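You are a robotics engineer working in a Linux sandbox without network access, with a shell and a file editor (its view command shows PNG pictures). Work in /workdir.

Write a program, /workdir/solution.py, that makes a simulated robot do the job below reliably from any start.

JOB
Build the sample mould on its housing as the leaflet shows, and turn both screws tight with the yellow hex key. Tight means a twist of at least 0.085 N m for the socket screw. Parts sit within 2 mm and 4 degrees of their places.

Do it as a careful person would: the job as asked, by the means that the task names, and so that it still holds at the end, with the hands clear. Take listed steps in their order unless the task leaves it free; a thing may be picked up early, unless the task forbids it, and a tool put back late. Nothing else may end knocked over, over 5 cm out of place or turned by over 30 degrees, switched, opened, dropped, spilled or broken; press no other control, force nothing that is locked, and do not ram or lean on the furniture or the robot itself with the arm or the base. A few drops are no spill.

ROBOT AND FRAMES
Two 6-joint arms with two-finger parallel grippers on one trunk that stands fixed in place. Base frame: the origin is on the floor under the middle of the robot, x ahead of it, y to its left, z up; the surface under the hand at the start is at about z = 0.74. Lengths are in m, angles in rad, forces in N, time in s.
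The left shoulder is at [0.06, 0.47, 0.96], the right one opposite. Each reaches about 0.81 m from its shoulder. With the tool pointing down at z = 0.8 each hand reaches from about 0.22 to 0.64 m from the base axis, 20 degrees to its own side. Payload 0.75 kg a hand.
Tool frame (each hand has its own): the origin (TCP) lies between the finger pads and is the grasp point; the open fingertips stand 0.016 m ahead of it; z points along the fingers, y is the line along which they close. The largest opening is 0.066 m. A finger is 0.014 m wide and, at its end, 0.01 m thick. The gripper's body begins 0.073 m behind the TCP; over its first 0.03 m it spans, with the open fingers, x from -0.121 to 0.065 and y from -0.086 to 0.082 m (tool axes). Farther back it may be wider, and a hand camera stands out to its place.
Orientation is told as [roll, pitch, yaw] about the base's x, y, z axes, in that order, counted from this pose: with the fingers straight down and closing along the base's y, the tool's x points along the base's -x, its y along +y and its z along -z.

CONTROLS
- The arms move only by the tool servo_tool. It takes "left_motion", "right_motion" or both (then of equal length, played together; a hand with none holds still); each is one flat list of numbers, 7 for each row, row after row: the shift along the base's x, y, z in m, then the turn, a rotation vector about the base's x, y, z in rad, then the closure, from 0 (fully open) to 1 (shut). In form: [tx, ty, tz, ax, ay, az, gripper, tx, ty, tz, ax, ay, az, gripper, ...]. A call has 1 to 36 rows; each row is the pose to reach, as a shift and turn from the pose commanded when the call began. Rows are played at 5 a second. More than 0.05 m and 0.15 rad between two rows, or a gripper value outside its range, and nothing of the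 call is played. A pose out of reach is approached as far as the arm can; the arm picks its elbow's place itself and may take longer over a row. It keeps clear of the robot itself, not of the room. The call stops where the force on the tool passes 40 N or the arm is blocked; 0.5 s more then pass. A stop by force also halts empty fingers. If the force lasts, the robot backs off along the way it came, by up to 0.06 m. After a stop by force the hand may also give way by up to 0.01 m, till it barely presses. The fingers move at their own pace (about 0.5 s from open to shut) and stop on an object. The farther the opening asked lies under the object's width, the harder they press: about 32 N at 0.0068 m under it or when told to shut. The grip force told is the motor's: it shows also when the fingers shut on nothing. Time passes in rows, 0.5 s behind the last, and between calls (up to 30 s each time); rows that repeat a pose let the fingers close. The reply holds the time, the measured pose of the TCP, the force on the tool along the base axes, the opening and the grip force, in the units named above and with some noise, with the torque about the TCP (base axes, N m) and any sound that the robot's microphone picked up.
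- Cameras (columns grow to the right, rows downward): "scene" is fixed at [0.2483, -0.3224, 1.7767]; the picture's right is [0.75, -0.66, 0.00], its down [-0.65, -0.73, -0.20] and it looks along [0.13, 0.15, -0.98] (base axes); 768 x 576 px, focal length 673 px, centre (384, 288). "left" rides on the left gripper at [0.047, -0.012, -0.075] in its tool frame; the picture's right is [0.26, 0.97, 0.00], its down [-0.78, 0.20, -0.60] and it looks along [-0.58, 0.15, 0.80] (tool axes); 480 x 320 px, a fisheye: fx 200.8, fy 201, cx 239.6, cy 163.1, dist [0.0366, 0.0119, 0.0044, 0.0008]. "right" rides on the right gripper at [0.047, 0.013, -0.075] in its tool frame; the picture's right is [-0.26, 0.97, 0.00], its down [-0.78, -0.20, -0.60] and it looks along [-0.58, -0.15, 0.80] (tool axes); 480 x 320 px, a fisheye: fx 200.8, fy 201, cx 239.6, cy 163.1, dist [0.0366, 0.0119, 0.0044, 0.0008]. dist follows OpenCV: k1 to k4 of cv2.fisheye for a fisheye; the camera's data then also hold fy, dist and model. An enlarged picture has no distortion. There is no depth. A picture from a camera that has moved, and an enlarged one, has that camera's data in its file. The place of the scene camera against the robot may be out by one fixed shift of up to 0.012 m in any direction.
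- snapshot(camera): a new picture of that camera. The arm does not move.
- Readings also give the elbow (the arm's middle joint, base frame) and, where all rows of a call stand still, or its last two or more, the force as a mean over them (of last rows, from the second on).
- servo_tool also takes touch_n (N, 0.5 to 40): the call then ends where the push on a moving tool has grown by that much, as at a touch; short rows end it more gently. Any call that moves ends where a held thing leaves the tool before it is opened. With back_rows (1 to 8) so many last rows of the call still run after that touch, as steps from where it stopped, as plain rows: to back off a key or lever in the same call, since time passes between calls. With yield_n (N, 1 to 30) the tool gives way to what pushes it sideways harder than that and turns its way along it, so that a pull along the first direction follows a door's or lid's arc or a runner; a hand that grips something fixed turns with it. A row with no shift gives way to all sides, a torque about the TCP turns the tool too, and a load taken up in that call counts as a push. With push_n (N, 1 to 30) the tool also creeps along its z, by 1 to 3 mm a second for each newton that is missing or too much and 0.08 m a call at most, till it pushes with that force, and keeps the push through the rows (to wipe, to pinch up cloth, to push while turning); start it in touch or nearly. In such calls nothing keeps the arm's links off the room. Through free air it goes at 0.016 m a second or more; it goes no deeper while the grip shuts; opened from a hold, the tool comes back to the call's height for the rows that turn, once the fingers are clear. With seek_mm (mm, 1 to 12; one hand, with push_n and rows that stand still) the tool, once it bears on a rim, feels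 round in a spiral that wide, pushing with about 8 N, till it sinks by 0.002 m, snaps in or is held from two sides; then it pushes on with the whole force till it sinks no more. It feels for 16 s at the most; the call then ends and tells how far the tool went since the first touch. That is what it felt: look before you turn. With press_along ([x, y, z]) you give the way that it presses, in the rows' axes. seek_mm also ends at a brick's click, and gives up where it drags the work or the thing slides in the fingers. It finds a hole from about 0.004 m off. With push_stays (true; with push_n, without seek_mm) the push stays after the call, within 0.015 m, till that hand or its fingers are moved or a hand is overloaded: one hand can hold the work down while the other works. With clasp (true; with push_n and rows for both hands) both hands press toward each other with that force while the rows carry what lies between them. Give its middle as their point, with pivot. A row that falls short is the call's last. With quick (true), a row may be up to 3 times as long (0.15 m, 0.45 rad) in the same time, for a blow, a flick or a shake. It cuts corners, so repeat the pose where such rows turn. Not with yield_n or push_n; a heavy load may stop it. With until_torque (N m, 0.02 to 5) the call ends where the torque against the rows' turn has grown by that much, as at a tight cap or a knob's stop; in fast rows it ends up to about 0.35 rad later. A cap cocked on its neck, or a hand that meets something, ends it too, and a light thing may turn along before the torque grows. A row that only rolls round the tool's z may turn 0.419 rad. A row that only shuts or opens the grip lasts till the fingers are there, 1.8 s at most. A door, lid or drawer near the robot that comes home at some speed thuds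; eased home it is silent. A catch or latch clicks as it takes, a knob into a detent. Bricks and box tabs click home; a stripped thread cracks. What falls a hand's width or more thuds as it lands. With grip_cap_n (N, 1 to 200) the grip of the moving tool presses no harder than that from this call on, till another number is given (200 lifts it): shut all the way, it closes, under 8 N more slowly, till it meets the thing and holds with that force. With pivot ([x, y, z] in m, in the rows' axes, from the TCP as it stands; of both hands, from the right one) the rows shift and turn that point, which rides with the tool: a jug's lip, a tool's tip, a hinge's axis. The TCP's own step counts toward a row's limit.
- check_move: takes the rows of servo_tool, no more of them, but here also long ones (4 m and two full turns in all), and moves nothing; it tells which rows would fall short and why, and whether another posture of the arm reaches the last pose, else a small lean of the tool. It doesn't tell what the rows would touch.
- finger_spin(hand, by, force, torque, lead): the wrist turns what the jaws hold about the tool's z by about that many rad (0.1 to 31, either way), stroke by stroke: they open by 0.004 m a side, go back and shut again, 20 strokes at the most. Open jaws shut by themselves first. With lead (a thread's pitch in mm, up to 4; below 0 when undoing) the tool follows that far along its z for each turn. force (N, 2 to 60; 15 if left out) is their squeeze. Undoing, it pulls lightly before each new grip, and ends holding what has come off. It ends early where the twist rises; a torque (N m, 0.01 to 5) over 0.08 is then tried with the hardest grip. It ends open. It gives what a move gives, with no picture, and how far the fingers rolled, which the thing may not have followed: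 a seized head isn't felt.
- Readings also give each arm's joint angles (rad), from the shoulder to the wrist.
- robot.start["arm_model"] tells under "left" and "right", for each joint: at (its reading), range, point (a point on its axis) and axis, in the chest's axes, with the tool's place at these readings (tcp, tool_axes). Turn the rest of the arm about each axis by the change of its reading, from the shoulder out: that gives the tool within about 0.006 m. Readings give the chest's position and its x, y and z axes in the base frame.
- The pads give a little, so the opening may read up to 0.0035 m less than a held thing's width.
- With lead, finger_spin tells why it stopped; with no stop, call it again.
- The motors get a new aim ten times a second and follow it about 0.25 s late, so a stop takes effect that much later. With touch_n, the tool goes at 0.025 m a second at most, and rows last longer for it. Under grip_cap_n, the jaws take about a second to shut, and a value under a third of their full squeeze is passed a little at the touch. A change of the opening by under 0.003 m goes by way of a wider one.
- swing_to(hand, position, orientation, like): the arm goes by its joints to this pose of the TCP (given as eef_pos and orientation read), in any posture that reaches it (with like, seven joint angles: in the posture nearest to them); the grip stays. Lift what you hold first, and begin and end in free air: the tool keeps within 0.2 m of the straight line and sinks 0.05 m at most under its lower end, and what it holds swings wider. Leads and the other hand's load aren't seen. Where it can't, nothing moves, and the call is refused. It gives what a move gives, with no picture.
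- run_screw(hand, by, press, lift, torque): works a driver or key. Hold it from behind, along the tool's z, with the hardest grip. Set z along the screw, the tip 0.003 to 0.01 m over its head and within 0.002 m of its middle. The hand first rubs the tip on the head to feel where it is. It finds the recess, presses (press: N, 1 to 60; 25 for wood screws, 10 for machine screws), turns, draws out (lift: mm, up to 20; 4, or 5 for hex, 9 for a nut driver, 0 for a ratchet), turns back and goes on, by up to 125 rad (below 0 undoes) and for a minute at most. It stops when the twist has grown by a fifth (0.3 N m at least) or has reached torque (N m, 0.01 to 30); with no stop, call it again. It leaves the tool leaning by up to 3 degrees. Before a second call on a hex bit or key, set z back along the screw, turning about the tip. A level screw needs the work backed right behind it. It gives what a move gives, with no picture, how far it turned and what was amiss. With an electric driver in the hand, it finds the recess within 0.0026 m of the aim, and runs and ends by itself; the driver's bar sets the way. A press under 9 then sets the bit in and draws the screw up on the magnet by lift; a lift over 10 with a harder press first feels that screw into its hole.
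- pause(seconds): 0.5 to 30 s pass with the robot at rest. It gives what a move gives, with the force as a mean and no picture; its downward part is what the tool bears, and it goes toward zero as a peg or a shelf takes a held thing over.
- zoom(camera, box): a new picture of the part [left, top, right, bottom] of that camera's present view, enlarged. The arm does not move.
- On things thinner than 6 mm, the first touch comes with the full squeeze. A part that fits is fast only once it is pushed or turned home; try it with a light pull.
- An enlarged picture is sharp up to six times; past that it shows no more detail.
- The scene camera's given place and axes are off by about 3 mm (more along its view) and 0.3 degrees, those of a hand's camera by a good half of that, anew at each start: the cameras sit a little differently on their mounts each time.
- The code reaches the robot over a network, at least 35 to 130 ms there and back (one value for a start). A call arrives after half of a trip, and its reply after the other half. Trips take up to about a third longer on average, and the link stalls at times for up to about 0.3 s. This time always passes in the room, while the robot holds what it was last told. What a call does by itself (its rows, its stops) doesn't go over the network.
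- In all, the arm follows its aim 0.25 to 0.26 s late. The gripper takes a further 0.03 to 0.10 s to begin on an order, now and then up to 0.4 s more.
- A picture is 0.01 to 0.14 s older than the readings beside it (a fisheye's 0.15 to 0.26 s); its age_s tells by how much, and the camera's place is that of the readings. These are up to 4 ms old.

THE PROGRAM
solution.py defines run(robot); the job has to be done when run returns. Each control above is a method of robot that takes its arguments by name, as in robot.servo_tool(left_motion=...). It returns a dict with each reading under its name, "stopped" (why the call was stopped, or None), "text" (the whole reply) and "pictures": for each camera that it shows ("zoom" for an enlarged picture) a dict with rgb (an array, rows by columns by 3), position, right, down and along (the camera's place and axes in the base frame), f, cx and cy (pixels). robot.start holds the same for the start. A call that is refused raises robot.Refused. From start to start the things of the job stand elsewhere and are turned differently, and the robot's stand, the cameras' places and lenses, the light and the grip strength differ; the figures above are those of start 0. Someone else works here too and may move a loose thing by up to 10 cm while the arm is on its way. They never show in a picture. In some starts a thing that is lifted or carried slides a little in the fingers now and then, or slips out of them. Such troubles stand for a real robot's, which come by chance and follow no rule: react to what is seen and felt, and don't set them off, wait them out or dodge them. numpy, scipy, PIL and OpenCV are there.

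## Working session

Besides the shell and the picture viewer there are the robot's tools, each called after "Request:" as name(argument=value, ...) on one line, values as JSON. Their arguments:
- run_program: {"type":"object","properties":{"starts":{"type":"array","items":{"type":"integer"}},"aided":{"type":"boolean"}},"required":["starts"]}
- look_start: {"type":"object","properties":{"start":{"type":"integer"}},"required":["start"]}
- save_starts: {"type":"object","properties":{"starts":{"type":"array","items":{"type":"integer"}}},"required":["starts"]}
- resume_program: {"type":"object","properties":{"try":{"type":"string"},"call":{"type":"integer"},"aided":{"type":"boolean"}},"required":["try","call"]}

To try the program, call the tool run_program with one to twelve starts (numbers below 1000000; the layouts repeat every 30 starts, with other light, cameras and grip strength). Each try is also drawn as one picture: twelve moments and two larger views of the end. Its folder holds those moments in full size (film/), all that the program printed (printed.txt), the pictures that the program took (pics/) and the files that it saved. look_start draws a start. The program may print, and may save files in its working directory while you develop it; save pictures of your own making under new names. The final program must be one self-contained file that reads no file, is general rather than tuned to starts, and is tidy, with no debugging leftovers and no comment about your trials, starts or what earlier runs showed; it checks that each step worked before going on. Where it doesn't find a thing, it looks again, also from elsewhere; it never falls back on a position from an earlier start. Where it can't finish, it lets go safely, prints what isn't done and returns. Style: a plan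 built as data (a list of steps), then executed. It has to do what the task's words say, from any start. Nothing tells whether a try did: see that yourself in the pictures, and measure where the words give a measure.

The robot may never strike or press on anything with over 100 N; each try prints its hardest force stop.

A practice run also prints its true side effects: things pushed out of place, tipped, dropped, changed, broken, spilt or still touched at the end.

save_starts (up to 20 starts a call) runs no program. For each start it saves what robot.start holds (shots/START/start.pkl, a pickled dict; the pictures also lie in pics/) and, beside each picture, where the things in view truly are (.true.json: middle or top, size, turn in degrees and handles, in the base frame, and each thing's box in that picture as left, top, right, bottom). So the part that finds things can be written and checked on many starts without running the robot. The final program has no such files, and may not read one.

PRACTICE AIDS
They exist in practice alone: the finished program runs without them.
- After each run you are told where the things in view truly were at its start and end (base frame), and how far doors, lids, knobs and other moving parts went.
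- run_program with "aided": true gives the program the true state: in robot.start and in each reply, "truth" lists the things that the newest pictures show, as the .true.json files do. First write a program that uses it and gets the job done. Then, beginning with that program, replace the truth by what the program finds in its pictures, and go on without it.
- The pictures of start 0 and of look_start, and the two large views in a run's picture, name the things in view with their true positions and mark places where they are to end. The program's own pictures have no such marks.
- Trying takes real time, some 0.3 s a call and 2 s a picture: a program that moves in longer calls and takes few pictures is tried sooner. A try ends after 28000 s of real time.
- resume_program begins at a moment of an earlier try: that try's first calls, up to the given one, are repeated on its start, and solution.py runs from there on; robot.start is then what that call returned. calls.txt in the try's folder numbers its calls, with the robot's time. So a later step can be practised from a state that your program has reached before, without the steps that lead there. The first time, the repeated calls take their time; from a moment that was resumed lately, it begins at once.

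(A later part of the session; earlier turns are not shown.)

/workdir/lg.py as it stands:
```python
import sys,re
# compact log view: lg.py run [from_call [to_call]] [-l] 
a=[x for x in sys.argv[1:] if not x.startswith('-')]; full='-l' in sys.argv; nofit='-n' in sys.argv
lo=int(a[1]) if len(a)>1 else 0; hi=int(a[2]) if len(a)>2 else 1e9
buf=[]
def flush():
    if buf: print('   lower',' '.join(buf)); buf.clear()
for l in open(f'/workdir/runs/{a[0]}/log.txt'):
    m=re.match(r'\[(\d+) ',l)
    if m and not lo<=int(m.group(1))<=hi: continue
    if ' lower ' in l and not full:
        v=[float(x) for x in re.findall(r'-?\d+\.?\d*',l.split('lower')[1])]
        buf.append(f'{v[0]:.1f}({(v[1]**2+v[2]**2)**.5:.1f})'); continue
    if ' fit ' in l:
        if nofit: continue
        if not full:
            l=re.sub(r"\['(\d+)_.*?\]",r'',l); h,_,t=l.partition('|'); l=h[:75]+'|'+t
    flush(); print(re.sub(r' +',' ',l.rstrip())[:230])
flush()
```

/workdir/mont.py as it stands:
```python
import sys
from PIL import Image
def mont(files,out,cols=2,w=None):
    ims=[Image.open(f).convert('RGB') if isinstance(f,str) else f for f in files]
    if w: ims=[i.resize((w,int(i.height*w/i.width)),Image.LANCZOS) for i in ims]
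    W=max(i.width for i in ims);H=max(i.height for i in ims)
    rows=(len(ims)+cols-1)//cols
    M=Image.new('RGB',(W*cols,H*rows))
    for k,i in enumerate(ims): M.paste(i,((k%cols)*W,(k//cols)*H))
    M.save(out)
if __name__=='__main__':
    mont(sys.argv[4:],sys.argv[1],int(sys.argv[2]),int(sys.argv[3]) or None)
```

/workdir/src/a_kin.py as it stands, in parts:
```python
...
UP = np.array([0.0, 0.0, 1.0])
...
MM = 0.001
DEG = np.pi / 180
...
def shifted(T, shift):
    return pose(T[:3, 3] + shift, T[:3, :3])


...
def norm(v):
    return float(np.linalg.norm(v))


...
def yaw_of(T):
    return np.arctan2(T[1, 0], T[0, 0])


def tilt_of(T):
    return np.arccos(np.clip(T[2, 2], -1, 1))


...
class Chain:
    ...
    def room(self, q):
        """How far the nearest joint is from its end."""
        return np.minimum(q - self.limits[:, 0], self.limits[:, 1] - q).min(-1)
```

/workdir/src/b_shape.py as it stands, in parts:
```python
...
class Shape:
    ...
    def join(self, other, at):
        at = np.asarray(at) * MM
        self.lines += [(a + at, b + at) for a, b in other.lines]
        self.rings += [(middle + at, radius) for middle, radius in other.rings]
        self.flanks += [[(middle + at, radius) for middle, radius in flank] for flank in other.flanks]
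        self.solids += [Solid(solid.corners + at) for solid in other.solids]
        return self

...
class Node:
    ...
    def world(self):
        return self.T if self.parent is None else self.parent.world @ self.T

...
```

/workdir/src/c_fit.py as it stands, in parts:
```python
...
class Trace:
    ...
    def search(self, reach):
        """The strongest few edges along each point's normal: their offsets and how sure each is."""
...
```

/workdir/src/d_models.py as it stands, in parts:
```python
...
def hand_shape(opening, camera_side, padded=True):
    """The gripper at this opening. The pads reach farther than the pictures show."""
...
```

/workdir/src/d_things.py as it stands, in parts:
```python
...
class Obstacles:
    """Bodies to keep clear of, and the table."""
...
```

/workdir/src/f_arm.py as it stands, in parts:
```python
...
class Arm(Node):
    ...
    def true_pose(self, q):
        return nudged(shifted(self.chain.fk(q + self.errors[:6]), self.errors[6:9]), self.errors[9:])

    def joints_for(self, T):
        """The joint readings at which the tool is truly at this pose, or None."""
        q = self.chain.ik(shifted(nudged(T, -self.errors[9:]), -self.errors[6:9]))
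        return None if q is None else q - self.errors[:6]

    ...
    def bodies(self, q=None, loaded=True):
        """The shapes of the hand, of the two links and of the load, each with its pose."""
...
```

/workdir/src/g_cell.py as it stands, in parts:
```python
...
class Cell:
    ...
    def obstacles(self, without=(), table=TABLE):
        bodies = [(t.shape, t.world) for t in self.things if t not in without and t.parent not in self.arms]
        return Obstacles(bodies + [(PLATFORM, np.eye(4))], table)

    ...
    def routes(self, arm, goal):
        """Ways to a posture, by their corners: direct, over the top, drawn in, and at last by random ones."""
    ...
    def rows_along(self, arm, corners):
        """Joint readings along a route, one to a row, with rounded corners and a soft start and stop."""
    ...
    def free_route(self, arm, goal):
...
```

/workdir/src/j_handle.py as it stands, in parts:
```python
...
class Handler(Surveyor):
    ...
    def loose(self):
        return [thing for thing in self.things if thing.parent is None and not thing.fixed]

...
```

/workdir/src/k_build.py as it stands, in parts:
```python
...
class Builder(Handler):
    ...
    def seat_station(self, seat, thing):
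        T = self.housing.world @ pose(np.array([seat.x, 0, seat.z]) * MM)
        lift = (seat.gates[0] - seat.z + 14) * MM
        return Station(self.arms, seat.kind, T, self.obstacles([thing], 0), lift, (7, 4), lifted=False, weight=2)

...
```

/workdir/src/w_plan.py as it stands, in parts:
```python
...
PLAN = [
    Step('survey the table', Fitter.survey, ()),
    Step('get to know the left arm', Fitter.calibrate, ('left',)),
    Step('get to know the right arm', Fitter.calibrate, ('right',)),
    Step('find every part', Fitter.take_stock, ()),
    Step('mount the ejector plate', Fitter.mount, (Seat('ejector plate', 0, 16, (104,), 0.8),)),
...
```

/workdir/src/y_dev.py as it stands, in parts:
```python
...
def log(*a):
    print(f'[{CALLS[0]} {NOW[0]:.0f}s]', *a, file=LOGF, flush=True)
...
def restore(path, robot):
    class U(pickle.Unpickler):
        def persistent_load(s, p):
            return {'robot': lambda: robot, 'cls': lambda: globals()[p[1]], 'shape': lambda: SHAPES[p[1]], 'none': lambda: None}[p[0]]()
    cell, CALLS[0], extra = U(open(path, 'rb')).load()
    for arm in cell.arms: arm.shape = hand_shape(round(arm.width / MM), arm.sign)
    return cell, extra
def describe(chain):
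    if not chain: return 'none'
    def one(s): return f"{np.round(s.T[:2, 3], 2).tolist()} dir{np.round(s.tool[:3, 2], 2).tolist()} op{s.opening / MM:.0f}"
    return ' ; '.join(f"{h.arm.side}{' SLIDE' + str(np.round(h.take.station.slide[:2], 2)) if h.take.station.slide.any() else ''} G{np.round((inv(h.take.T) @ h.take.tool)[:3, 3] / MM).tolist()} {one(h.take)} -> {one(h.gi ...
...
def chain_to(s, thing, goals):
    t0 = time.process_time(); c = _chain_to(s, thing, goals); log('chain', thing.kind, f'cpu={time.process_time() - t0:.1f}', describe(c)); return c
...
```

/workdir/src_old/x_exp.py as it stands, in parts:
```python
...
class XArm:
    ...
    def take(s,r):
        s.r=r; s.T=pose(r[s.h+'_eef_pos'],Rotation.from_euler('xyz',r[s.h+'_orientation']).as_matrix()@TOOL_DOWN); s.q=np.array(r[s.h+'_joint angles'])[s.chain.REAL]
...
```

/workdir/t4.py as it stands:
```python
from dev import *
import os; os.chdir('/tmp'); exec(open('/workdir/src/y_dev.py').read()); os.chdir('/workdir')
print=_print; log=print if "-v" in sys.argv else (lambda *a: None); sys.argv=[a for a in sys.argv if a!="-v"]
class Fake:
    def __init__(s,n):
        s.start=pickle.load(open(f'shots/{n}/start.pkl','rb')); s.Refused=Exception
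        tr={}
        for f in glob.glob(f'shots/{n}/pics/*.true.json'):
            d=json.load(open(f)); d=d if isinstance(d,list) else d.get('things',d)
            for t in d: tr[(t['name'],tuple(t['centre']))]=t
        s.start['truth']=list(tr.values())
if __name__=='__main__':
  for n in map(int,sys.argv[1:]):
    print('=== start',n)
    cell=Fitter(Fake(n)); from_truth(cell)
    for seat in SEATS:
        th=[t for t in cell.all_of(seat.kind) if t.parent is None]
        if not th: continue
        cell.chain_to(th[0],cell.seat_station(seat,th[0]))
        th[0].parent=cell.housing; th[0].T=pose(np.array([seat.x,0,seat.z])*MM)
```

```bash
cd /workdir; cat > t9.py <<'E'
from t4 import *
cell,_=restore('runs/028_start63/ck_5.pkl',Fake(3))
for t in cell.things: print(t.kind,np.round(t.world[:3,3],3),round(yaw_of(t.world)/DEG),round(tilt_of(t.world)/DEG),getattr(t.parent,'kind',None))
arm=cell.arms[1]; print(arm.q, arm.T[:3,3], arm.other.T[:3,3],arm.other.q)
seat=PLAN[6].arguments[0]; th=[t for t in cell.loose() if t.kind=='pin'][0]
ch=cell.chain_to(th,cell.seat_station(seat,th)); hop=ch[0]; print(describe(ch))
arm.shape=hand_shape(20,arm.sign)
goal=arm.joints_for(shifted(hop.take.tool,UP*hop.take.station.lift))
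print('goal',goal)
obs=cell.obstacles(); par=Obstacles(arm.other.bodies(),0)
print('room',obs.room(arm.bodies(),.02),obs.room(arm.bodies(goal),.02),par.room(arm.bodies(),.06),par.room(arm.bodies(goal),.06))
print(cell.free_route(arm,goal) is not None)
o=arm.other
g=o.joints_for(cell.rest_poses[o]); print('park',g, cell.free_route(o,g) is not None)
print('room',obs.room(o.bodies(),.02),obs.room(o.bodies(g),.02),Obstacles(arm.bodies(),0).room(o.bodies(),.06))
E
OMP_NUM_THREADS=1 python3 t9.py; python3 lg.py 028_start63 205 280 | cut -c1-200 | grep -v '^   lower'; cat runs/028_start63/calls.txt | sed -n 218,226p | cut -c1-150
```

```text
leaflet [ 0.8   -0.207  0.74 ] -98 0 None
housing [ 0.497 -0.196  0.74 ] 90 0 None
pin rack [ 0.327 -0.046  0.74 ] -90 0 None
key stand [ 0.417 -0.578  0.74 ] 90 0 None
cavity plate [ 0.474 -0.443  0.74 ] 77 0 None
retainer plate [0.602 0.192 0.74 ] 128 0 None
ejector plate [ 0.497 -0.196  0.756] 89 1 housing
core plate [0.561 0.036 0.74 ] 70 0 None
key [ 0.417 -0.579  0.744] 90 2 key stand
insert [ 0.325 -0.191  0.74 ] 43 0 None
spring [0.427 0.236 0.74 ] 0 0 None
spring [ 0.368 -0.267  0.74 ] 0 0 None
pin [ 0.497 -0.208  0.76 ] 90 0 housing
pin [ 0.327 -0.028  0.744] 0 0 None
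screw [ 0.389 -0.302  0.74 ] 0 0 None
screw [ 0.277 -0.158  0.74 ] 0 0 None
screw rack [ 0.311 -0.467  0.74 ] -90 0 None
bush [ 0.203 -0.516  0.745] 90 66 None
[ 0.5812  0.7772  1.1849 -0.1179  1.2786 -0.9775] [ 0.498  -0.2062  0.8205] [0.3576 0.0546 0.8623] [ 0.9335  0.41    1.7872  0.134   0.406  -0.2025]
right G[3.0, -0.0, 63.0] [0.33, -0.03] dir[-0.08, 0.15, -0.99] op20 -> [0.5, -0.18] dir[0.0, 0.17, -0.99] op13
goal [0.9485 0.5932 1.3715 0.2076 1.0891 1.8718]
room 0.006272979784769298 0.02 0.06 0.009569086113049158
False
park [-1.177  -0.3325  1.8467 -0.0118  1.6073  0.0473] True
room 0.02 0.02 0.06
[215 322s] grip right 13.0 -> 12.6 [ 0.19 0.4 0.19 0.05 -0. -0.11]
[220 324s] fit Q=0.74 cpu=0.7 housing:0.67/937 ejector:0.81/470 pin:0.80/3| pin[0.7, -0.5, 0.4, 0.0, -0.3, -0.0] left[0.4, 0.1, -1.1, -0.0, 0.0, 0.0]
[220 324s] seated pin [ 0.68 -0.53 0.4 0.02 -0.27 -0. ]
[220 324s] CHECKPOINT 5 220
[220 324s] ##### stand the second ejector pin cpu=103
[220 324s] chain pin cpu=2.1 right G[3.0, -0.0, 63.0] [0.33, -0.03] dir[-0.08, 0.15, -0.99] op20 -> [0.5, -0.18] dir[0.0, 0.17, -0.99] op13
[222 336s] PRINT Trouble at "stand the second ejector pin": the right hand has no free path
[244 348s] chain pin cpu=2.3 right G[3.0, -0.0, 63.0] [0.33, -0.03] dir[-0.08, 0.15, -0.99] op20 -> [0.5, -0.18] dir[0.0, 0.17, -0.99] op13
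[248 364s] fit Q=0.85 cpu=0.2 pin rac:0.87/301 pin:0.73/85 |
[255 369s] fit Q=0.84 cpu=0.2 pin rac:0.83/307 pin:0.81/124 |
[260 374s] grip right 0.0 -> 4.8 [-0.69 -0.7 0.32 -0.09 0.13 -0.31]
[266 378s] fit Q=0.81 cpu=0.1 pin:0.81/113 | pin[0.0, -0.5, -0.6, -0.5, -0.1, 0.0]
[266 378s] fit Q=0.81 cpu=0.1 pin:0.81/116 | pin[0.1, -0.9, -2.6, -1.0, -0.2, 0.0]
[266 378s] fit Q=0.89 cpu=0.2 pin rac:0.92/166 pin:0.81/111 | pin[0.0, -0.5, -0.6, -0.5, -0.1, 0.0]
[266 378s] PRINT Trouble at "stand the second ejector pin": the right hand has no free path
[269 383s] fit Q=0.80 cpu=0.1 pin:0.80/114 | pin[0.0, -0.1, -0.5, -0.2, -0.0, 0.0]
[269 383s] fit Q=0.81 cpu=0.1 pin:0.81/115 | pin[0.0, -0.5, -2.4, -0.6, -0.1, 0.0]
[269 383s] fit Q=0.88 cpu=0.1 pin rac:0.91/164 pin:0.81/120 | pin[0.0, -0.1, -0.6, -0.2, -0.0, 0.0]
[275 387s] fit Q=0.57 cpu=0.1 pin:0.57/92 | pin[-0.7, 1.4, 0.4, 1.8, 1.0, 0.0]
[275 387s] fit Q=0.16 cpu=0.1 pin:0.16/22 | pin[1.3, -2.4, -7.6, -9.7, -5.4, -0.0]
[275 387s] fit Q=0.79 cpu=0.1 pin rac:0.91/150 pin:0.56/87 | pin[-0.7, 1.4, 0.4, 1.7, 1.0, 0.0]
[279 392s] grip right 20.0 -> 20.3 [-0.59 0.2 0.3 0. -0. -0. ]
218 324.3 s swing_to
219 324.4 s zoom
220 324.5 s zoom
221 328.6 s servo_tool
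222 335.7 s servo_tool
223 339.4 s swing_to
224 340.2 s swing_to
225 341.0 s swing_to
226 341.8 s swing_to
```

```bash
cd /workdir; cat >> t9.py <<'E'
o.q=g; o.T=o.true_pose(g)
print(cell.free_route(arm,goal) is not None)
obstacles, partner = cell.obstacles(), Obstacles(arm.other.bodies(), 0)
ends = [(arm.true_pose(q)[:3, 3], obstacles.room(arm.bodies(q), 0.02)) for q in (arm.q, goal)]
print(ends)
for k,corners in enumerate(cell.routes(arm,goal)):
    rows=cell.rows_along(arm,corners); bad=[]
    for i,q in enumerate(rows):
        b=arm.bodies(q); m=min([0.02] + [0.7 * room - MM + 0.15 * norm(b[0][1][:3, 3] - at) for at, room in ends])
        r=obstacles.room(b,.02)
        if r<m or partner.room(b,.05)<.045: bad.append((i,np.round(b[0][1][:3,3],3).tolist(),round(r/MM,1),round(m/MM,1)))
    print(k,len(rows),bad[:4])
    if k>8: break
E
OMP_NUM_THREADS=1 python3 t9.py | tail -12
```

```text
False
[(array([ 0.498 , -0.2062,  0.8205]), np.float64(0.006272979784769298)), (array([ 0.3278, -0.0299,  0.8625]), 0.02)]
0 26 [(1, [0.497, -0.203, 0.846], np.float64(5.8), np.float64(7.2)), (5, [0.474, -0.169, 0.867], np.float64(11.5), np.float64(13.0)), (6, [0.467, -0.16, 0.868], np.float64(11.2), np.float64(14.4)), (7, [0.46, -0.151, 0.87], np.float64(11.4), np.float64(15.9))]
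1 29 [(1, [0.499, -0.206, 0.855], np.float64(7.8), np.float64(8.6))]
2 32 [(1, [0.5, -0.205, 0.856], np.float64(8.3), np.float64(8.7))]
3 36 [(1, [0.501, -0.204, 0.855], np.float64(8.1), np.float64(8.7))]
4 29 [(1, [0.499, -0.206, 0.856], np.float64(8.2), np.float64(8.6))]
5 44 [(1, [0.499, -0.206, 0.856], np.float64(8.5), np.float64(8.7))]
6 33 [(1, [0.5, -0.205, 0.856], np.float64(8.7), np.float64(8.7))]
7 46 [(1, [0.5, -0.205, 0.856], np.float64(8.3), np.float64(8.7))]
8 32 []
9 50 []
```

```bash
cd /workdir; ls runs/028_start63 runs/028_start63/ov | head -40; python3 - <<'E'
from t4 import *
for t in Fake(3).start['truth']: print(t['name'],t['centre'],t['yaw'],t.get('foot_top_z'))
E
python3 - <<'E'
from PIL import Image
im=Image.open('/workdir/runs/028_start63/ov/0019_scan.jpg'); print(im.size); im.resize((1152,864)).save('/workdir/v/a.png')
E
```

```text
runs/028_start63:
calls.txt
ck_0.pkl
ck_1.pkl
ck_2.pkl
ck_3.pkl
ck_4.pkl
ck_5.pkl
ck_6.pkl
film.png
log.txt
ov
printed.txt
rec.pkl
solution.py

runs/028_start63/ov:
0019_scan.jpg
0022_l.jpg
0023_l.jpg
0026_l.jpg
0029_l.jpg
0033_r.jpg
0034_r.jpg
0037_r.jpg
0040_r.jpg
0043_r.jpg
0046_r.jpg
0049_r.jpg
0053_l.jpg
0059_l.jpg
0071_l.jpg
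0074_l.jpg
0079_l.jpg
0089_l.jpg
0094_r.jpg
0100_r.jpg
0115_r.jpg
0120_r.jpg
0121_s.jpg
ejector plate [0.391, 0.129, 0.745] 139.0 [0.74, 0.75]
retainer plate [0.605, 0.188, 0.745] -52.0 [0.74, 0.75]
core plate [0.564, 0.032, 0.75] 70.0 [0.74, 0.76]
core insert [0.329, -0.195, 0.748] 43.0 [0.74, 0.756]
cavity plate [0.477, -0.447, 0.75] -103.0 [0.74, 0.76]
sprue bush [0.268, -0.494, 0.753] -156.0 [0.74, 0.766]
ejector pin [0.33, 0.005, 0.78] -90.0 [0.744, 0.815]
return spring [0.43, 0.231, 0.754] 92.0 [0.74, 0.769]
ejector pin [0.33, -0.032, 0.78] -90.0 [0.744, 0.815]
return spring [0.372, -0.271, 0.754] 146.0 [0.74, 0.769]
socket screw [0.28, -0.163, 0.75] 79.0 [0.74, 0.76]
socket screw [0.392, -0.306, 0.75] -14.0 [0.74, 0.76]
t-handle hex key [0.42, -0.58, 0.796] -90.0 [0.744, 0.848]
(3072, 2304)
```

View /workdir/v/a.png

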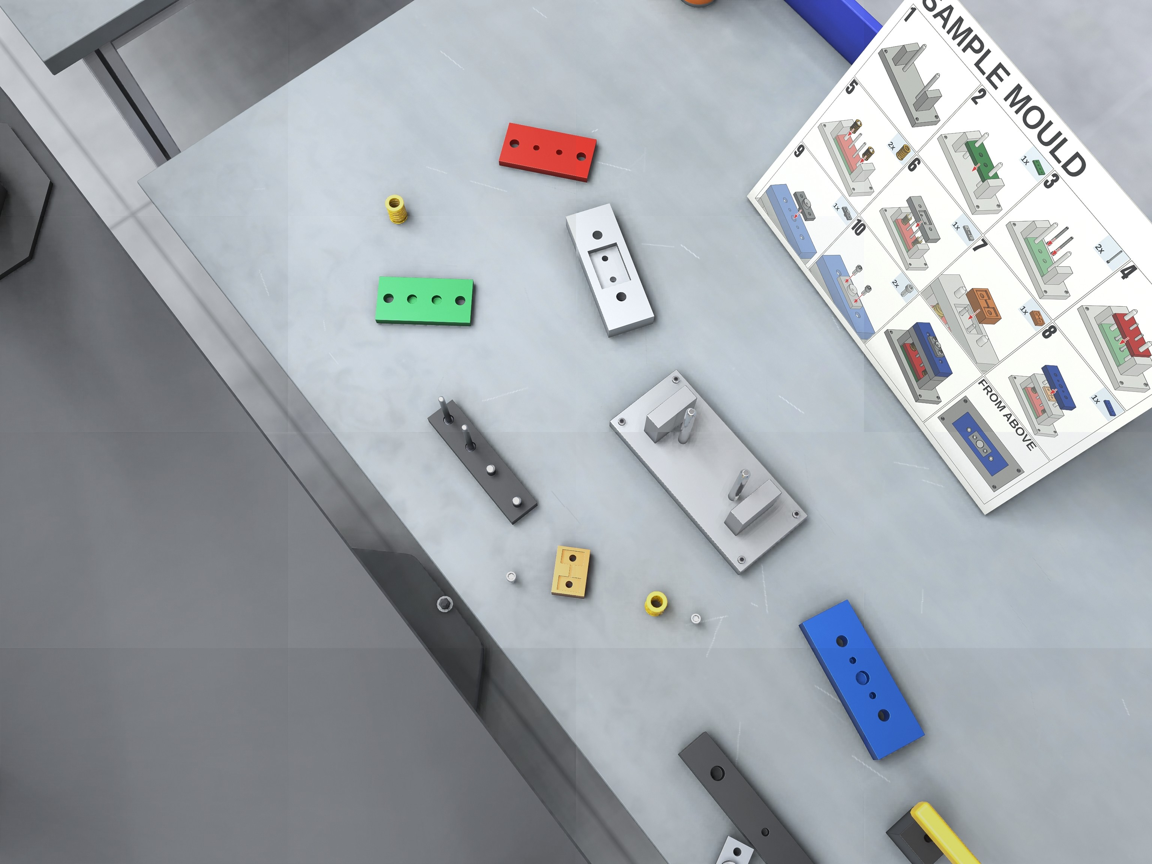

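```bash
cd /workdir; python3 mont.py v/a.png 3 520 runs/028_start63/ov/0043_r.jpg runs/028_start63/ov/0046_r.jpg runs/028_start63/ov/0049_r.jpg; ls runs/028_start63/pics 2>/dev/null | head -3; python3 lg.py 028_start63 40 49
```

```text
[40 89s] fit Q=0.87 cpu=0.5 housing:0.80/105 key sta:0.85/55 cavity :0.89/| key[-0.2, -0.5, -0.1, -0.3, 0.1, -0.4] right[1.7, -0.4, 0.6, 0.1, -0.2, 0.1]
[40 89s] CHECKPOINT 2 40
[40 89s] ##### find every part cpu=64
[43 96s] fit Q=0.91 cpu=0.2 key sta:0.85/87 cavity :0.91/139 key:0.73/18 | key[-0.7, -0.6, -0.1, -0.3, 0.2, -0.0] right[1.7, -0.8, -0.9, 0.3, -0.1, -0.0]
[43 96s] seek screw rack [0.32 0.31 0.31] (array([ 0.198, -0.654, 0.74 ]), 90, 0)
[43 96s] seek bush [0.49 0.46 0.46] (array([ 0.183, -0.754, 0.753]), -3, 94)
[46 104s] fit Q=0.75 cpu=0.2 key sta:0.84/68 key:0.50/37 | key[-0.3, -0.7, -0.0, -0.4, 0.1, 0.0] right[-1.3, -0.3, -0.8, 0.3, -0.0, -0.1]
[46 104s] seek screw rack [-0.01 -0.01 -1. ] None
[46 104s] seek bush [0.36 0.26 0.26] (array([ 0.367, -0.602, 0.766]), -145, 176)
[49 114s] fit Q=0.85 cpu=0.4 housing:0.79/164 key sta:0.86/41 cavity :0.92| right[0.7, 0.5, -0.4, -0.2, 0.2, 0.0]
[49 114s] seek screw rack [1.08 1.08 1.08] (array([ 0.312, -0.467, 0.74 ]), -90, 0)
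[49 114s] seek bush [0.84 0.84 0.83] (array([ 0.203, -0.515, 0.745]), 90, 66)
[49 114s] CHECKPOINT 3 49
[49 114s] ##### mount the ejector plate cpu=84
[49 114s] chain ejector plate cpu=1.4 left G[6.0, 0.0, 19.0] [0.39, 0.13] dir[-0.26, 0.22, -0.94] op64 -> [0.4, -0.0] dir[-0.0, -0.34, -0.94] op64 ; right G[-7.0, 0.0, 20.0] [0.4, -0.0] dir[0.0, 0.77, -0.64] op64 -> [0.5, -0.2] di
```

View /workdir/v/a.png

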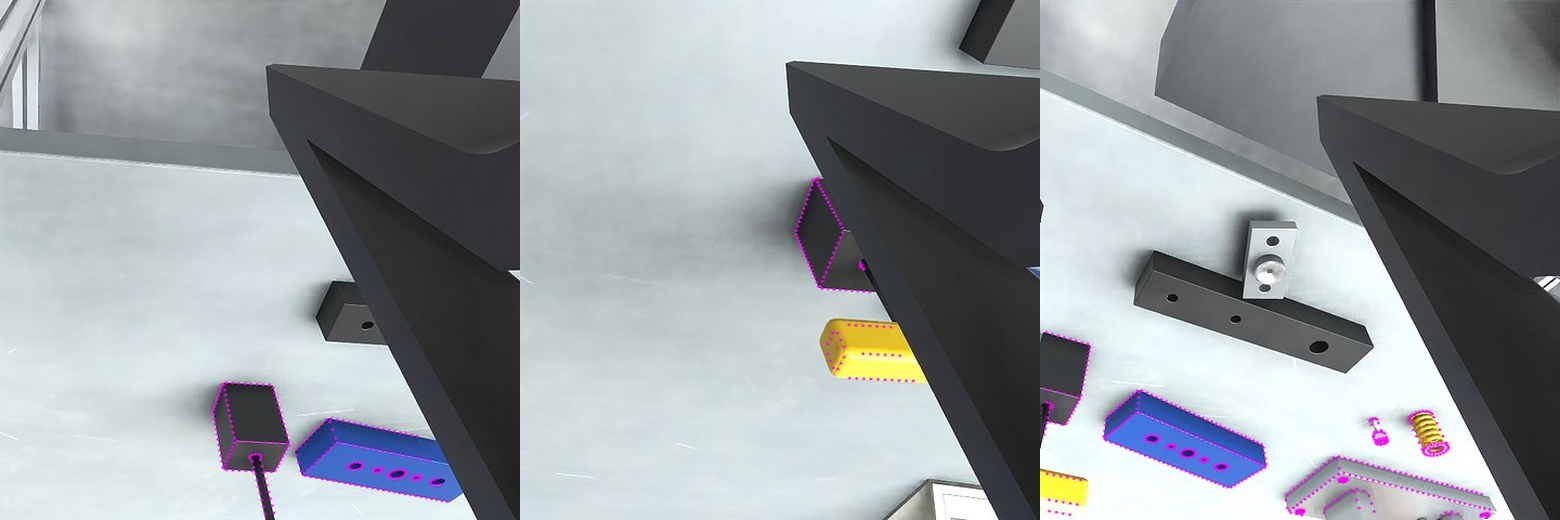

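```bash
cd /workdir; python3 lg.py 028_start34 40 215 -n | cut -c1-420 | head -40; grep '  lower' runs/028_start34/log.txt | awk 'NR>8 && NR<34' | cut -c1-150
```

```text
[40 91s] CHECKPOINT 2 40
[40 91s] ##### find every part cpu=66
[40 91s] CHECKPOINT 3 40
[40 91s] ##### mount the ejector plate cpu=66
[40 91s] chain ejector plate cpu=0.3 left G[-19.0, -0.0, 20.0] [0.37, 0.3] dir[0.38, 0.66, -0.65] op64 -> [0.5, -0.05] dir[-0.0, -0.77, -0.64] op57
[53 108s] grip left 41.0 -> 49.2 [-0.09 0.29 0.11 0.09 -0.07 0.11]
   lower 106.6(0.3) 107.3(0.5) 105.2(0.3) 105.9(0.7) 105.6(1.6) 104.0(1.3) 103.8(0.3) 98.9(0.8) 90.4(0.3) 83.1(1.0) 73.8(0.8) 67.4(1.4) 59.5(1.4) 53.9(1.4) 53.2(2.0) 52.5(1.7) 50.7(1.9) 50.2(1.9) 49.7(2.4) 49.5(2.4) 49.3(2.2) 49.3(2.3) 46.6(1.9) 45.7(3.0) 45.5(3.0) 44.2(3.0) 40.1(2.9) 38.8(2.9) 38.3(3.0) 33.2(2.7) 27.0(2.8) 24.6(2.9) 24.4(3.0) 24.6(3.2) 24.6(3.2) 24.6(3.2) 24.7(3.4)
[126 177s] STUCK 24.69671253212656
   lower 27.3(0.2) 25.2(0.9) 25.1(1.0) 25.0(0.9) 25.0(0.9) 24.9(1.1) 24.6(1.9) 25.0(1.9) 25.0(2.0) 25.0(2.0) 25.1(2.2) 25.1(2.2)
[144 192s] STUCK 25.068247495075177
   lower 28.7(0.7) 25.5(1.0) 25.3(0.7) 25.3(0.7) 25.3(0.8) 25.2(0.8) 23.9(1.7) 23.0(2.8) 23.1(2.5) 23.1(2.7) 23.0(2.8) 22.7(2.4) 22.6(2.4)
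[164 207s] STUCK 22.649197484403512
   lower 20.4(0.6) 20.5(0.6) 20.4(0.6) 20.5(0.6) 20.3(0.8) 20.1(1.1)
[174 215s] STUCK 20.1263757467187
[176 217s] STOPPED swing_to stopped (left hand): the force on the tool passed its limit at 40 N (the readings are from after the stop); the commanded pose is now the measured one
[176 217s] PRINT Trouble at "mount the ejector plate": the left hand was stopped: stopped (left hand): the force on the tool passed its limit at 40 N (the readings are from after the stop); the commanded pose is now the measured o
[178 219s] STOPPED swing_to stopped (left hand): the force on the tool passed its limit at 40 N (the readings are from after the stop); the commanded pose is now the measured one
[180 220s] STOPPED swing_to stopped (left hand): the force on the tool passed its limit at 40 N (the readings are from after the stop); the commanded pose is now the measured one
[182 223s] grip left 57.3 -> 57.5 [ 0.11 -0.08 0.19 0.01 0. -0.11]
[208 243s] seek ejector plate [-0.01 -0.06 -0.06] None
[211 257s] seek ejector plate [] None
[214 263s] seek ejector plate [-0.09 -0.09 -0.1 ] None
[82 141s]   lower 90.4 [-0.05  0.3  -0.    0.13  0.22  0.09] [-18.5  15.4   3.1] 0
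[84 143s]   lower 83.1 [-0.12  1.01 -0.    0.33  0.2   0.24] [-20.9  18.2   5.2] 0
[86 145s]   lower 73.8 [ 0.18  0.78 -0.    0.36  0.06  0.06] [ 3.3 -1.9  3.6] 0
[88 146s]   lower 67.4 [ 0.1   1.41 -0.    0.38  0.06  0.09] [-21.1  19.3   5. ] 0
[90 148s]   lower 59.5 [ 0.69  1.17 -0.    0.59 -0.05 -0.13] [-3.6  0.2  4.6] 0
[92 150s]   lower 53.9 [ 0.17  1.37 -0.    0.34  0.37  0.15] [-22.1  16.4   7.2] 0
[94 151s]   lower 53.2 [ 0.06  1.96 -0.    0.56  0.25  0.17] [-28.4  24.9  13.1] 0
[96 153s]   lower 52.5 [-0.21  1.69 -0.    0.45  0.29  0.35] [-21.  19.  12.] 0
[98 154s]   lower 50.7 [ 0.18  1.94 -0.    0.87  0.1  -0.03] [-7.5  6.5  9.5] 0
[100 156s]   lower 50.2 [-0.04  1.87 -0.    0.34  0.14 -0.05] [-28.1  22.8  12. ] 0
[102 158s]   lower 49.7 [-0.    2.41 -0.    0.61  0.57  0.31] [-20.1  19.3  11. ] 0
[104 159s]   lower 49.5 [ 0.19  2.36 -0.    0.58  0.29  0.31] [-20.1  19.   12.8] 1
[105 160s]   lower 49.3 [ 0.36  2.14 -0.    0.56  0.05  0.28] [ 0.5 -1.7  3.9] 2
[106 161s]   lower 49.3 [ 0.47  2.21 -0.    0.69  0.04  0.17] [-10.4   6.1   4.5] 3
[107 162s]   lower 46.6 [ 0.68  1.74 -0.    0.75 -0.07  0.2 ] [-16.4  10.4   5.2] 0
[108 163s]   lower 45.7 [ 0.39  3.02 -0.    0.61  0.43  0.21] [-13.7  14.7   9.7] 0
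[109 163s]   lower 45.5 [ 0.22  3.02 -0.    0.57  0.51  0.07] [-23.3  17.9  10.8] 1
[110 164s]   lower 44.2 [ 0.68  2.88 -0.    0.5   0.38  0.08] [-3.5 -0.5  3. ] 0
[112 166s]   lower 40.1 [ 0.45  2.9  -0.    0.55  0.84  0.56] [-7.9  4.6  4.3] 0
[114 167s]   lower 38.8 [ 0.22  2.86 -0.    0.41  0.55  0.16] [-18.   16.6   9.7] 0
[116 169s]   lower 38.3 [ 0.6   2.92 -0.    0.63  0.29  0.3 ] [-20.4  16.3   8.1] 0
[117 170s]   lower 33.2 [ 0.27  2.72 -0.    0.57  0.12  0.14] [-12.5   9.    7.2] 0
[119 172s]   lower 27.0 [ 0.95  2.65 -0.    0.43  0.79  0.13] [ 3.8 -7.3  3.4] 0
[121 173s]   lower 24.6 [ 0.61  2.85 -0.    0.28  0.39 -0.09] [-17.7  11.1   6.4] 0
[122 174s]   lower 24.4 [ 0.64  2.93 -0.    0.28  0.39  0.03] [-18.   11.2   6.3] 1
```

```bash
cd /workdir; ls runs/028_start34/ov | tr '\n' ' '; python3 lg.py 028_start34 126 176 | grep -v '^   lower' | cut -c1-200; python3 mont.py v/a.png 3 520 runs/028_start34/ov/013[0-5]_*.jpg runs/028_start34/ov/016[7-9]_*.jpg
```

```text
0019_scan.jpg 0022_l.jpg 0023_l.jpg 0026_l.jpg 0029_l.jpg 0033_r.jpg 0034_r.jpg 0037_r.jpg 0040_r.jpg 0044_l.jpg 0049_l.jpg 0058_l.jpg 0064_l.jpg 0065_s.jpg 0066_r.jpg 0071_l.jpg 0072_s.jpg 0073_r.jpg 0130_l.jpg 0131_r.jpg 0148_l.jpg 0149_r.jpg 0168_l.jpg 0169_r.jpg 0208_scan.jpg 0211_r.jpg 0214_r.jpg 0217_r.jpg 0220_r.jpg 0223_r.jpg 0227_l.jpg 0231_r.jpg 0235_l.jpg 0238_l.jpg 0242_r.jpg 0246_l.jpg 0250_r.jpg 0253_r.jpg 0256_r.jpg 0259_r.jpg 0263_l.jpg 0266_l.jpg 0269_l.jpg 0273_r.jpg 0276_r.jpg 0280_l.jpg 0283_l.jpg 0301_scan.jpg 0304_r.jpg 0307_r.jpg 0310_r.jpg 0313_r.jpg 0316_r.jpg 0320_l.jpg 0324_r.jpg 0328_l.jpg 0332_r.jpg 0336_l.jpg 0340_r.jpg 0344_l.jpg 0348_r.jpg 0351_r.jpg 0354_r.jpg 0358_l.jpg 0361_l.jpg 0364_l.jpg 0368_r.jpg 0371_r.jpg 0375_l.jpg 0378_l.jpg 0396_scan.jpg 0399_r.jpg 0402_r.jpg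 0405_r.jpg 0408_r.jpg 0411_r.jpg 0415_l.jpg 0419_r.jpg 0423_l.jpg 0427_r.jpg 0431_l.jpg 0435_r.jpg 0439_l.jpg 0443_r.jpg 0446_r.jpg 0449_r.jpg 0453_l.jpg 0456_l.jpg 0459_l.jpg 0463_r.jpg 0466_r.jpg 0470_l.jpg 0473_l.jpg 0491_scan.jpg 0494_r.jpg 0497_r.jpg 0500_r.jpg 0503_r.jpg 0506_r.jpg 0510_l.jpg 0514_r.jpg 0518_l.jpg 0522_r.jpg 0526_l.jpg 0530_r.jpg 0534_l.jpg 0538_r.jpg 0541_r.jpg 0544_r.jpg 0548_l.jpg 0551_l.jpg 0554_l.jpg 0558_r.jpg 0561_r.jpg 0565_l.jpg 0568_l.jpg [126 177s] STUCK 24.69671253212656
[131 180s] fit Q=0.76 cpu=0.2 ejector:0.76/250 | left[1.0, 0.5, -0.5, 0.1, 0.0, -0.0]
[131 180s] fit Q=0.78 cpu=0.1 ejector:0.78/249 | ejector[-3.0, 0.0, -1.6, -0.0, 0.4, 0.0] left[0.2, 0.5, -0.1, -0.0, 0.0, -0.0]
[131 180s] fit Q=0.73 cpu=0.3 housing:0.72/685 ejector:0.77/250 | ejector[-2.0, -0.0, 0.6, -0.0, 0.4, -0.1] left[0.6, 0.7, 0.1, -0.2, -0.2, 0.1]
[144 192s] STUCK 25.068247495075177
[149 194s] fit Q=0.77 cpu=0.1 ejector:0.77/249 | ejector[-0.7, -0.0, -0.4, 0.0, 1.2, -0.0]
[149 194s] fit Q=0.79 cpu=0.1 ejector:0.79/250 | ejector[-2.1, 0.0, -1.0, 0.1, 1.3, -0.1]
[149 194s] fit Q=0.72 cpu=0.2 housing:0.70/653 ejector:0.77/249 | ejector[-1.9, -0.0, -0.5, 0.0, 1.3, -0.1]
[164 207s] STUCK 22.649197484403512
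[169 210s] fit Q=0.77 cpu=0.2 ejector:0.77/241 | ejector[-0.7, -0.0, -0.6, -0.0, 2.0, -0.1]
[169 210s] fit Q=0.76 cpu=0.2 ejector:0.76/245 | ejector[-1.7, -0.0, -1.6, 0.0, 2.2, -0.2]
[169 210s] fit Q=0.72 cpu=0.4 housing:0.70/644 ejector:0.75/238 | ejector[-1.3, -0.0, -1.2, -0.0, 2.1, -0.1] left[0.4, 0.0, 0.5, 0.3, 0.1, 0.2]
[174 215s] STUCK 20.1263757467187
[176 217s] STOPPED swing_to stopped (left hand): the force on the tool passed its limit at 40 N (the readings are from after the stop); the commanded pose is now the measured one
[176 217s] PRINT Trouble at "mount the ejector plate": the left hand was stopped: stopped (left hand): the force on the tool passed its limit at 40 N (the readings are from after the stop); the comman
```

View /workdir/v/a.png

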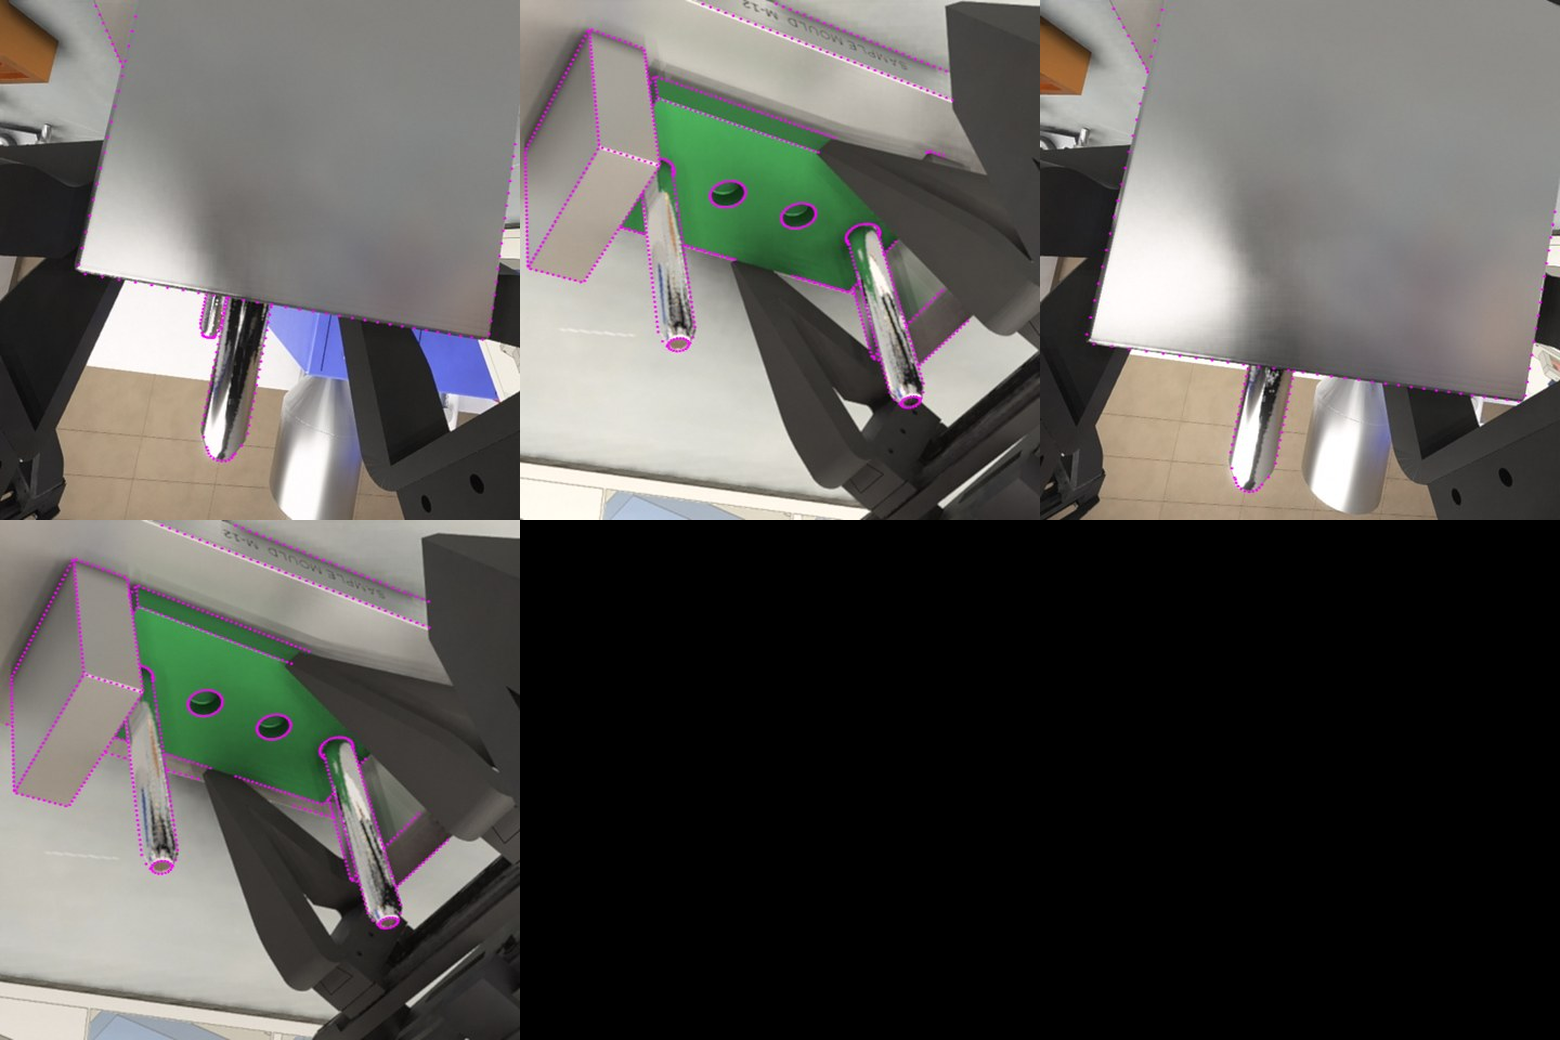

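```bash
cd /workdir; python3 - <<'E'
import re,glob
for f in sorted(glob.glob('runs/0[12]*/log.txt')):
    L=open(f).read().split('\n'); cur=None; hs=[]
    for l in L:
        m=re.search(r'chain (ejector plate|retainer plate) cpu=\S+ (.*)',l)
        if m: cur=(m.group(1)[:4],m.group(2).split(' ; ')[-1]); hs=[]
        elif 'chain ' in l: cur=None
        if cur and '  lower' in l: 
            v=[float(x) for x in re.findall(r'-?\d+\.?\d*',l.split('lower')[1])]; hs.append(f'{v[0]:.1f}({v[2]:.1f})')
        if cur and hs and ('grip' in l or 'STUCK' in l):
            m=re.match(r'(\w+).* G(\[.*?\]).*-> (.*)',cur[1]); print(f[5:17],cur[0],m.groups() if m else cur[1],len(hs),' '.join(hs[-7:])); cur=None
E
```

```text
017_start33/ ejec ('right', '[-7.0, 0.0, 20.0]', '[0.5, -0.2] dir[-0.0, 0.77, -0.64] op57') 41 21.5(-0.8) 19.6(-0.9) 17.3(-0.4) 16.4(-0.6) 16.4(-0.8) 16.2(-0.8) 16.2(-0.8)
017_start63/ ejec ('right', '[-7.0, 0.0, 20.0]', '[0.5, -0.2] dir[-0.0, 0.77, -0.64] op57') 30 18.0(-0.2) 18.0(-0.2) 17.5(-0.2) 17.4(-0.1) 17.4(-0.1) 17.4(-0.3) 17.3(-0.2)
017_start63/ reta ('right', '[-2.0, 0.0, 20.0]', '[0.5, -0.2] dir[0.0, 0.34, -0.94] op57') 13 101.7(0.1) 99.6(0.1) 96.3(0.2) 96.3(0.4) 96.8(0.1) 96.8(-0.0) 96.7(-0.0)
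028_start34/ ejec ('left', '[-19.0, -0.0, 20.0]', '[0.5, -0.05] dir[-0.0, -0.77, -0.64] op57') 37 27.0(2.6) 24.6(2.9) 24.4(2.9) 24.6(3.2) 24.6(3.1) 24.6(3.1) 24.7(3.4)
028_start63/ ejec ('right', '[-7.0, -0.0, 20.0]', '[0.5, -0.2] dir[0.0, 0.76, -0.65] op57') 24 19.4(-0.1) 18.7(-0.2) 17.7(-0.3) 17.6(-0.4) 17.5(-0.5) 17.4(-0.5) 17.4(-0.6)
028_start92/ ejec ('left', '[-8.0, 0.0, 19.0]', '[0.45, 0.11] dir[-0.0, -0.17, -0.98] op57') 22 19.5(-0.3) 19.4(-0.1) 17.0(-0.3) 16.9(0.2) 17.0(0.0) 17.0(-0.0) 16.9(-0.0)
028_start92/ reta ('left', '[-2.0, -0.0, 20.0]', '[0.45, 0.1] dir[0.0, -0.34, -0.94] op57') 28 29.1(0.2) 27.7(0.4) 26.8(0.1) 26.8(0.1) 26.8(0.1) 26.7(0.3) 26.7(0.2)
028_start98/ ejec ('right', '[-8.0, 0.0, 19.0]', '[0.45, -0.2] dir[0.0, 0.17, -0.99] op57') 20 18.8(0.1) 17.9(-0.1) 16.7(0.2) 16.6(0.1) 16.5(-0.0) 16.4(0.1) 16.3(-0.0)
028_start98/ reta ('right', '[-4.0, -0.0, 20.0]', '[0.45, -0.2] dir[0.0, 0.5, -0.87] op57') 31 28.7(-0.5) 27.9(-0.4) 26.8(-0.3) 26.7(-0.5) 26.6(-0.5) 26.5(-0.5) 26.4(-0.5)
```

```bash
cd /workdir; grep -E 'seated|SLID|PRINT|STUCK|STOPPED|#####|chain' runs/028_start92/log.txt | sed -e 's/  */ /g' | cut -c1-250 | tail -52
```

```text
[115 170s] chain pin cpu=0.2 left G[-1.0, 0.0, 31.0] [0.28, 0.27] dir[0.0, 0.16, -0.99] op20 -> [0.45, 0.09] dir[0.0, -0.17, -0.98] op13
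[171 234s] seated pin [-0.56 -0.39 0.82 0.23 0.27 -0. ]
[171 234s] ##### stand the second ejector pin cpu=80
[171 234s] chain pin cpu=2.8 left G[2.0, 0.0, 62.0] [0.28, 0.27] dir[0.0, -0.01, -1.0] op20 -> [0.45, 0.12] dir[-0.0, -0.0, -1.0] op13
[218 289s] STUCK 25.41123162405671
[247 312s] seated pin [-0.64 -0.38 0.6 0.47 0.26 -0. ]
[247 312s] ##### mount the retainer plate cpu=92
[247 312s] chain retainer plate cpu=0.5 left G[-2.0, -0.0, 20.0] [0.39, 0.41] dir[-0.21, -0.27, -0.94] op64 -> [0.45, 0.1] dir[0.0, -0.34, -0.94] op57
[322 391s] seated retainer plate [-0.14 -0.09 0.11 -0.11 -0.25 0.02]
[322 391s] ##### mount the first return spring cpu=101
[322 391s] chain spring cpu=1.3 left G[-3.0, 0.0, 29.0] [0.56, 0.26] dir[0.3, 0.17, -0.94] op34 -> [0.45, 0.07] dir[0.0, -0.34, -0.94] op27
[322 391s] chain spring cpu=1.4 left G[-3.0, 0.0, 29.0] [0.39, 0.12] dir[0.34, 0.0, -0.94] op34 -> [0.45, 0.07] dir[0.0, -0.34, -0.94] op27
[398 480s] seated spring [-0.45 -0.62 0.1 -0.1 -0.24 0. ]
[398 480s] ##### mount the second return spring cpu=110
[398 480s] chain spring cpu=1.5 left G[2.0, 0.0, 27.0] [0.39, 0.12] dir[0.0, 0.0, -1.0] op34 -> [0.45, 0.14] dir[-0.0, -0.0, -1.0] op27
[434 519s] PRINT Trouble at "mount the second return spring": the spring has slid in the fingers
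[471 554s] chain spring cpu=2.0 left G[2.0, -0.0, 27.0] [0.39, 0.12] dir[0.0, 0.0, -1.0] op34 -> [0.45, 0.14] dir[-0.0, -0.0, -1.0] op27
[537 633s] seated spring [ 0.04 -0.42 0.23 -0.09 -0.62 0. ]
[537 633s] ##### mount the core plate cpu=130
[537 633s] chain core plate cpu=0.0 left G[7.0, -0.0, 26.0] [0.56, 0.15] dir[-0.13, -0.49, -0.87] op64 -> [0.45, 0.1] dir[0.0, -0.5, -0.87] op57
[610 702s] seated core plate [-0.21 -0.02 0.48 -0.2 -0.01 -0.1 ]
[610 702s] ##### set the core insert in cpu=140
[610 702s] chain insert cpu=2.4 right G[-2.0, -0.0, 21.0] [0.57, -0.24] dir[0.33, -0.1, -0.94] op46 -> [0.36, -0.05] dir[-0.17, 0.3, -0.94] op46 ; left G[-2.0, -0.0, 28.0] [0.36, -0.05] dir[0.17, -0.3, -0.94] op46 -> [0.45, 0.1] dir[0.0, -0.34, -0.94
[650 750s] chain insert cpu=0.0 left G[-2.0, 0.0, 28.0] [0.36, -0.05] dir[0.17, -0.29, -0.94] op46 -> [0.45, 0.1] dir[0.0, -0.34, -0.94] op39
[709 823s] seated insert [-0.53 -0.32 0.28 0.06 -0.03 -0.19]
[709 823s] ##### mount the cavity plate cpu=156
[709 823s] chain cavity plate cpu=0.2 right G[-19.0, 0.0, 28.0] [0.47, -0.12] dir[-0.18, 0.75, -0.64] op64 -> [0.45, 0.1] dir[-0.0, 0.77, -0.64] op57
[763 892s] STUCK 94.18115605368419
[779 907s] STUCK 93.78659858370368
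[793 920s] STUCK 94.13042952222577
[809 935s] STUCK 94.0971788389329
[835 956s] seated cavity plate [ 0.42 -0.12 0.25 0.06 -0.07 0.05]
[835 956s] ##### set the sprue bush in cpu=180
[835 956s] chain bush cpu=0.2 left G[-2.0, 0.0, 31.0] [0.26, 0.02] dir[-0.32, -0.13, -0.94] op40 -> [0.45, 0.1] dir[0.0, -0.34, -0.94] op33
[898 1033s] seated bush [-0.02 -0.51 0.44 0.49 -0.32 -0.05]
[898 1033s] ##### set the first screw in cpu=191
[898 1033s] chain screw cpu=0.2 right G[-7.0, 0.0, 28.0] [0.4, -0.22] dir[0.32, -0.56, -0.77] op24 -> [0.45, 0.09] dir[0.32, 0.56, -0.77] op17
[898 1033s] chain screw cpu=0.2 left G[1.0, 0.0, 31.0] [0.21, 0.12] dir[-0.34, 0.0, -0.94] op24 -> [0.45, 0.09] dir[0.0, -0.34, -0.94] op17
[900 1045s] PRINT Trouble at "set the first screw in": the right hand has no free path
[918 1053s] chain screw cpu=0.1 right G[-7.0, 0.0, 28.0] [0.4, -0.22] dir[0.32, -0.56, -0.77] op24 -> [0.45, 0.09] dir[0.32, 0.56, -0.77] op17
[918 1053s] chain screw cpu=0.1 left G[1.0, 0.0, 31.0] [0.21, 0.12] dir[-0.34, 0.0, -0.94] op24 -> [0.45, 0.09] dir[0.0, -0.34, -0.94] op17
[919 1059s] PRINT Trouble at "set the first screw in": the right hand has no free path
[936 1059s] chain screw cpu=0.0 right G[-7.0, 0.0, 28.0] [0.4, -0.22] dir[0.32, -0.56, -0.77] op24 -> [0.45, 0.09] dir[0.32, 0.56, -0.77] op17
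[936 1059s] chain screw cpu=0.1 left G[1.0, 0.0, 31.0] [0.21, 0.12] dir[-0.34, 0.0, -0.94] op24 -> [0.45, 0.09] dir[0.0, -0.34, -0.94] op17
[937 1066s] PRINT Trouble at "set the first screw in": the right hand has no free path
[954 1066s] chain screw cpu=0.0 right G[-7.0, 0.0, 28.0] [0.4, -0.22] dir[0.32, -0.56, -0.77] op24 -> [0.45, 0.09] dir[0.32, 0.56, -0.77] op17
[954 1066s] chain screw cpu=0.1 left G[1.0, 0.0, 31.0] [0.21, 0.12] dir[-0.34, 0.0, -0.94] op24 -> [0.45, 0.09] dir[0.0, -0.34, -0.94] op17
[955 1072s] PRINT Trouble at "set the first screw in": the right hand has no free path
[972 1072s] chain screw cpu=0.0 right G[-7.0, 0.0, 28.0] [0.4, -0.22] dir[0.32, -0.56, -0.77] op24 -> [0.45, 0.09] dir[0.32, 0.56, -0.77] op17
[972 1072s] chain screw cpu=0.1 left G[1.0, 0.0, 31.0] [0.21, 0.12] dir[-0.34, 0.0, -0.94] op24 -> [0.45, 0.09] dir[0.0, -0.34, -0.94] op17
[973 1079s] PRINT Trouble at "set the first screw in": the right hand has no free path
[973 1079s] PRINT Not done: set the first screw in; set the second screw in; tighten the first screw; tighten the second screw; put the key back; take the hands away
```

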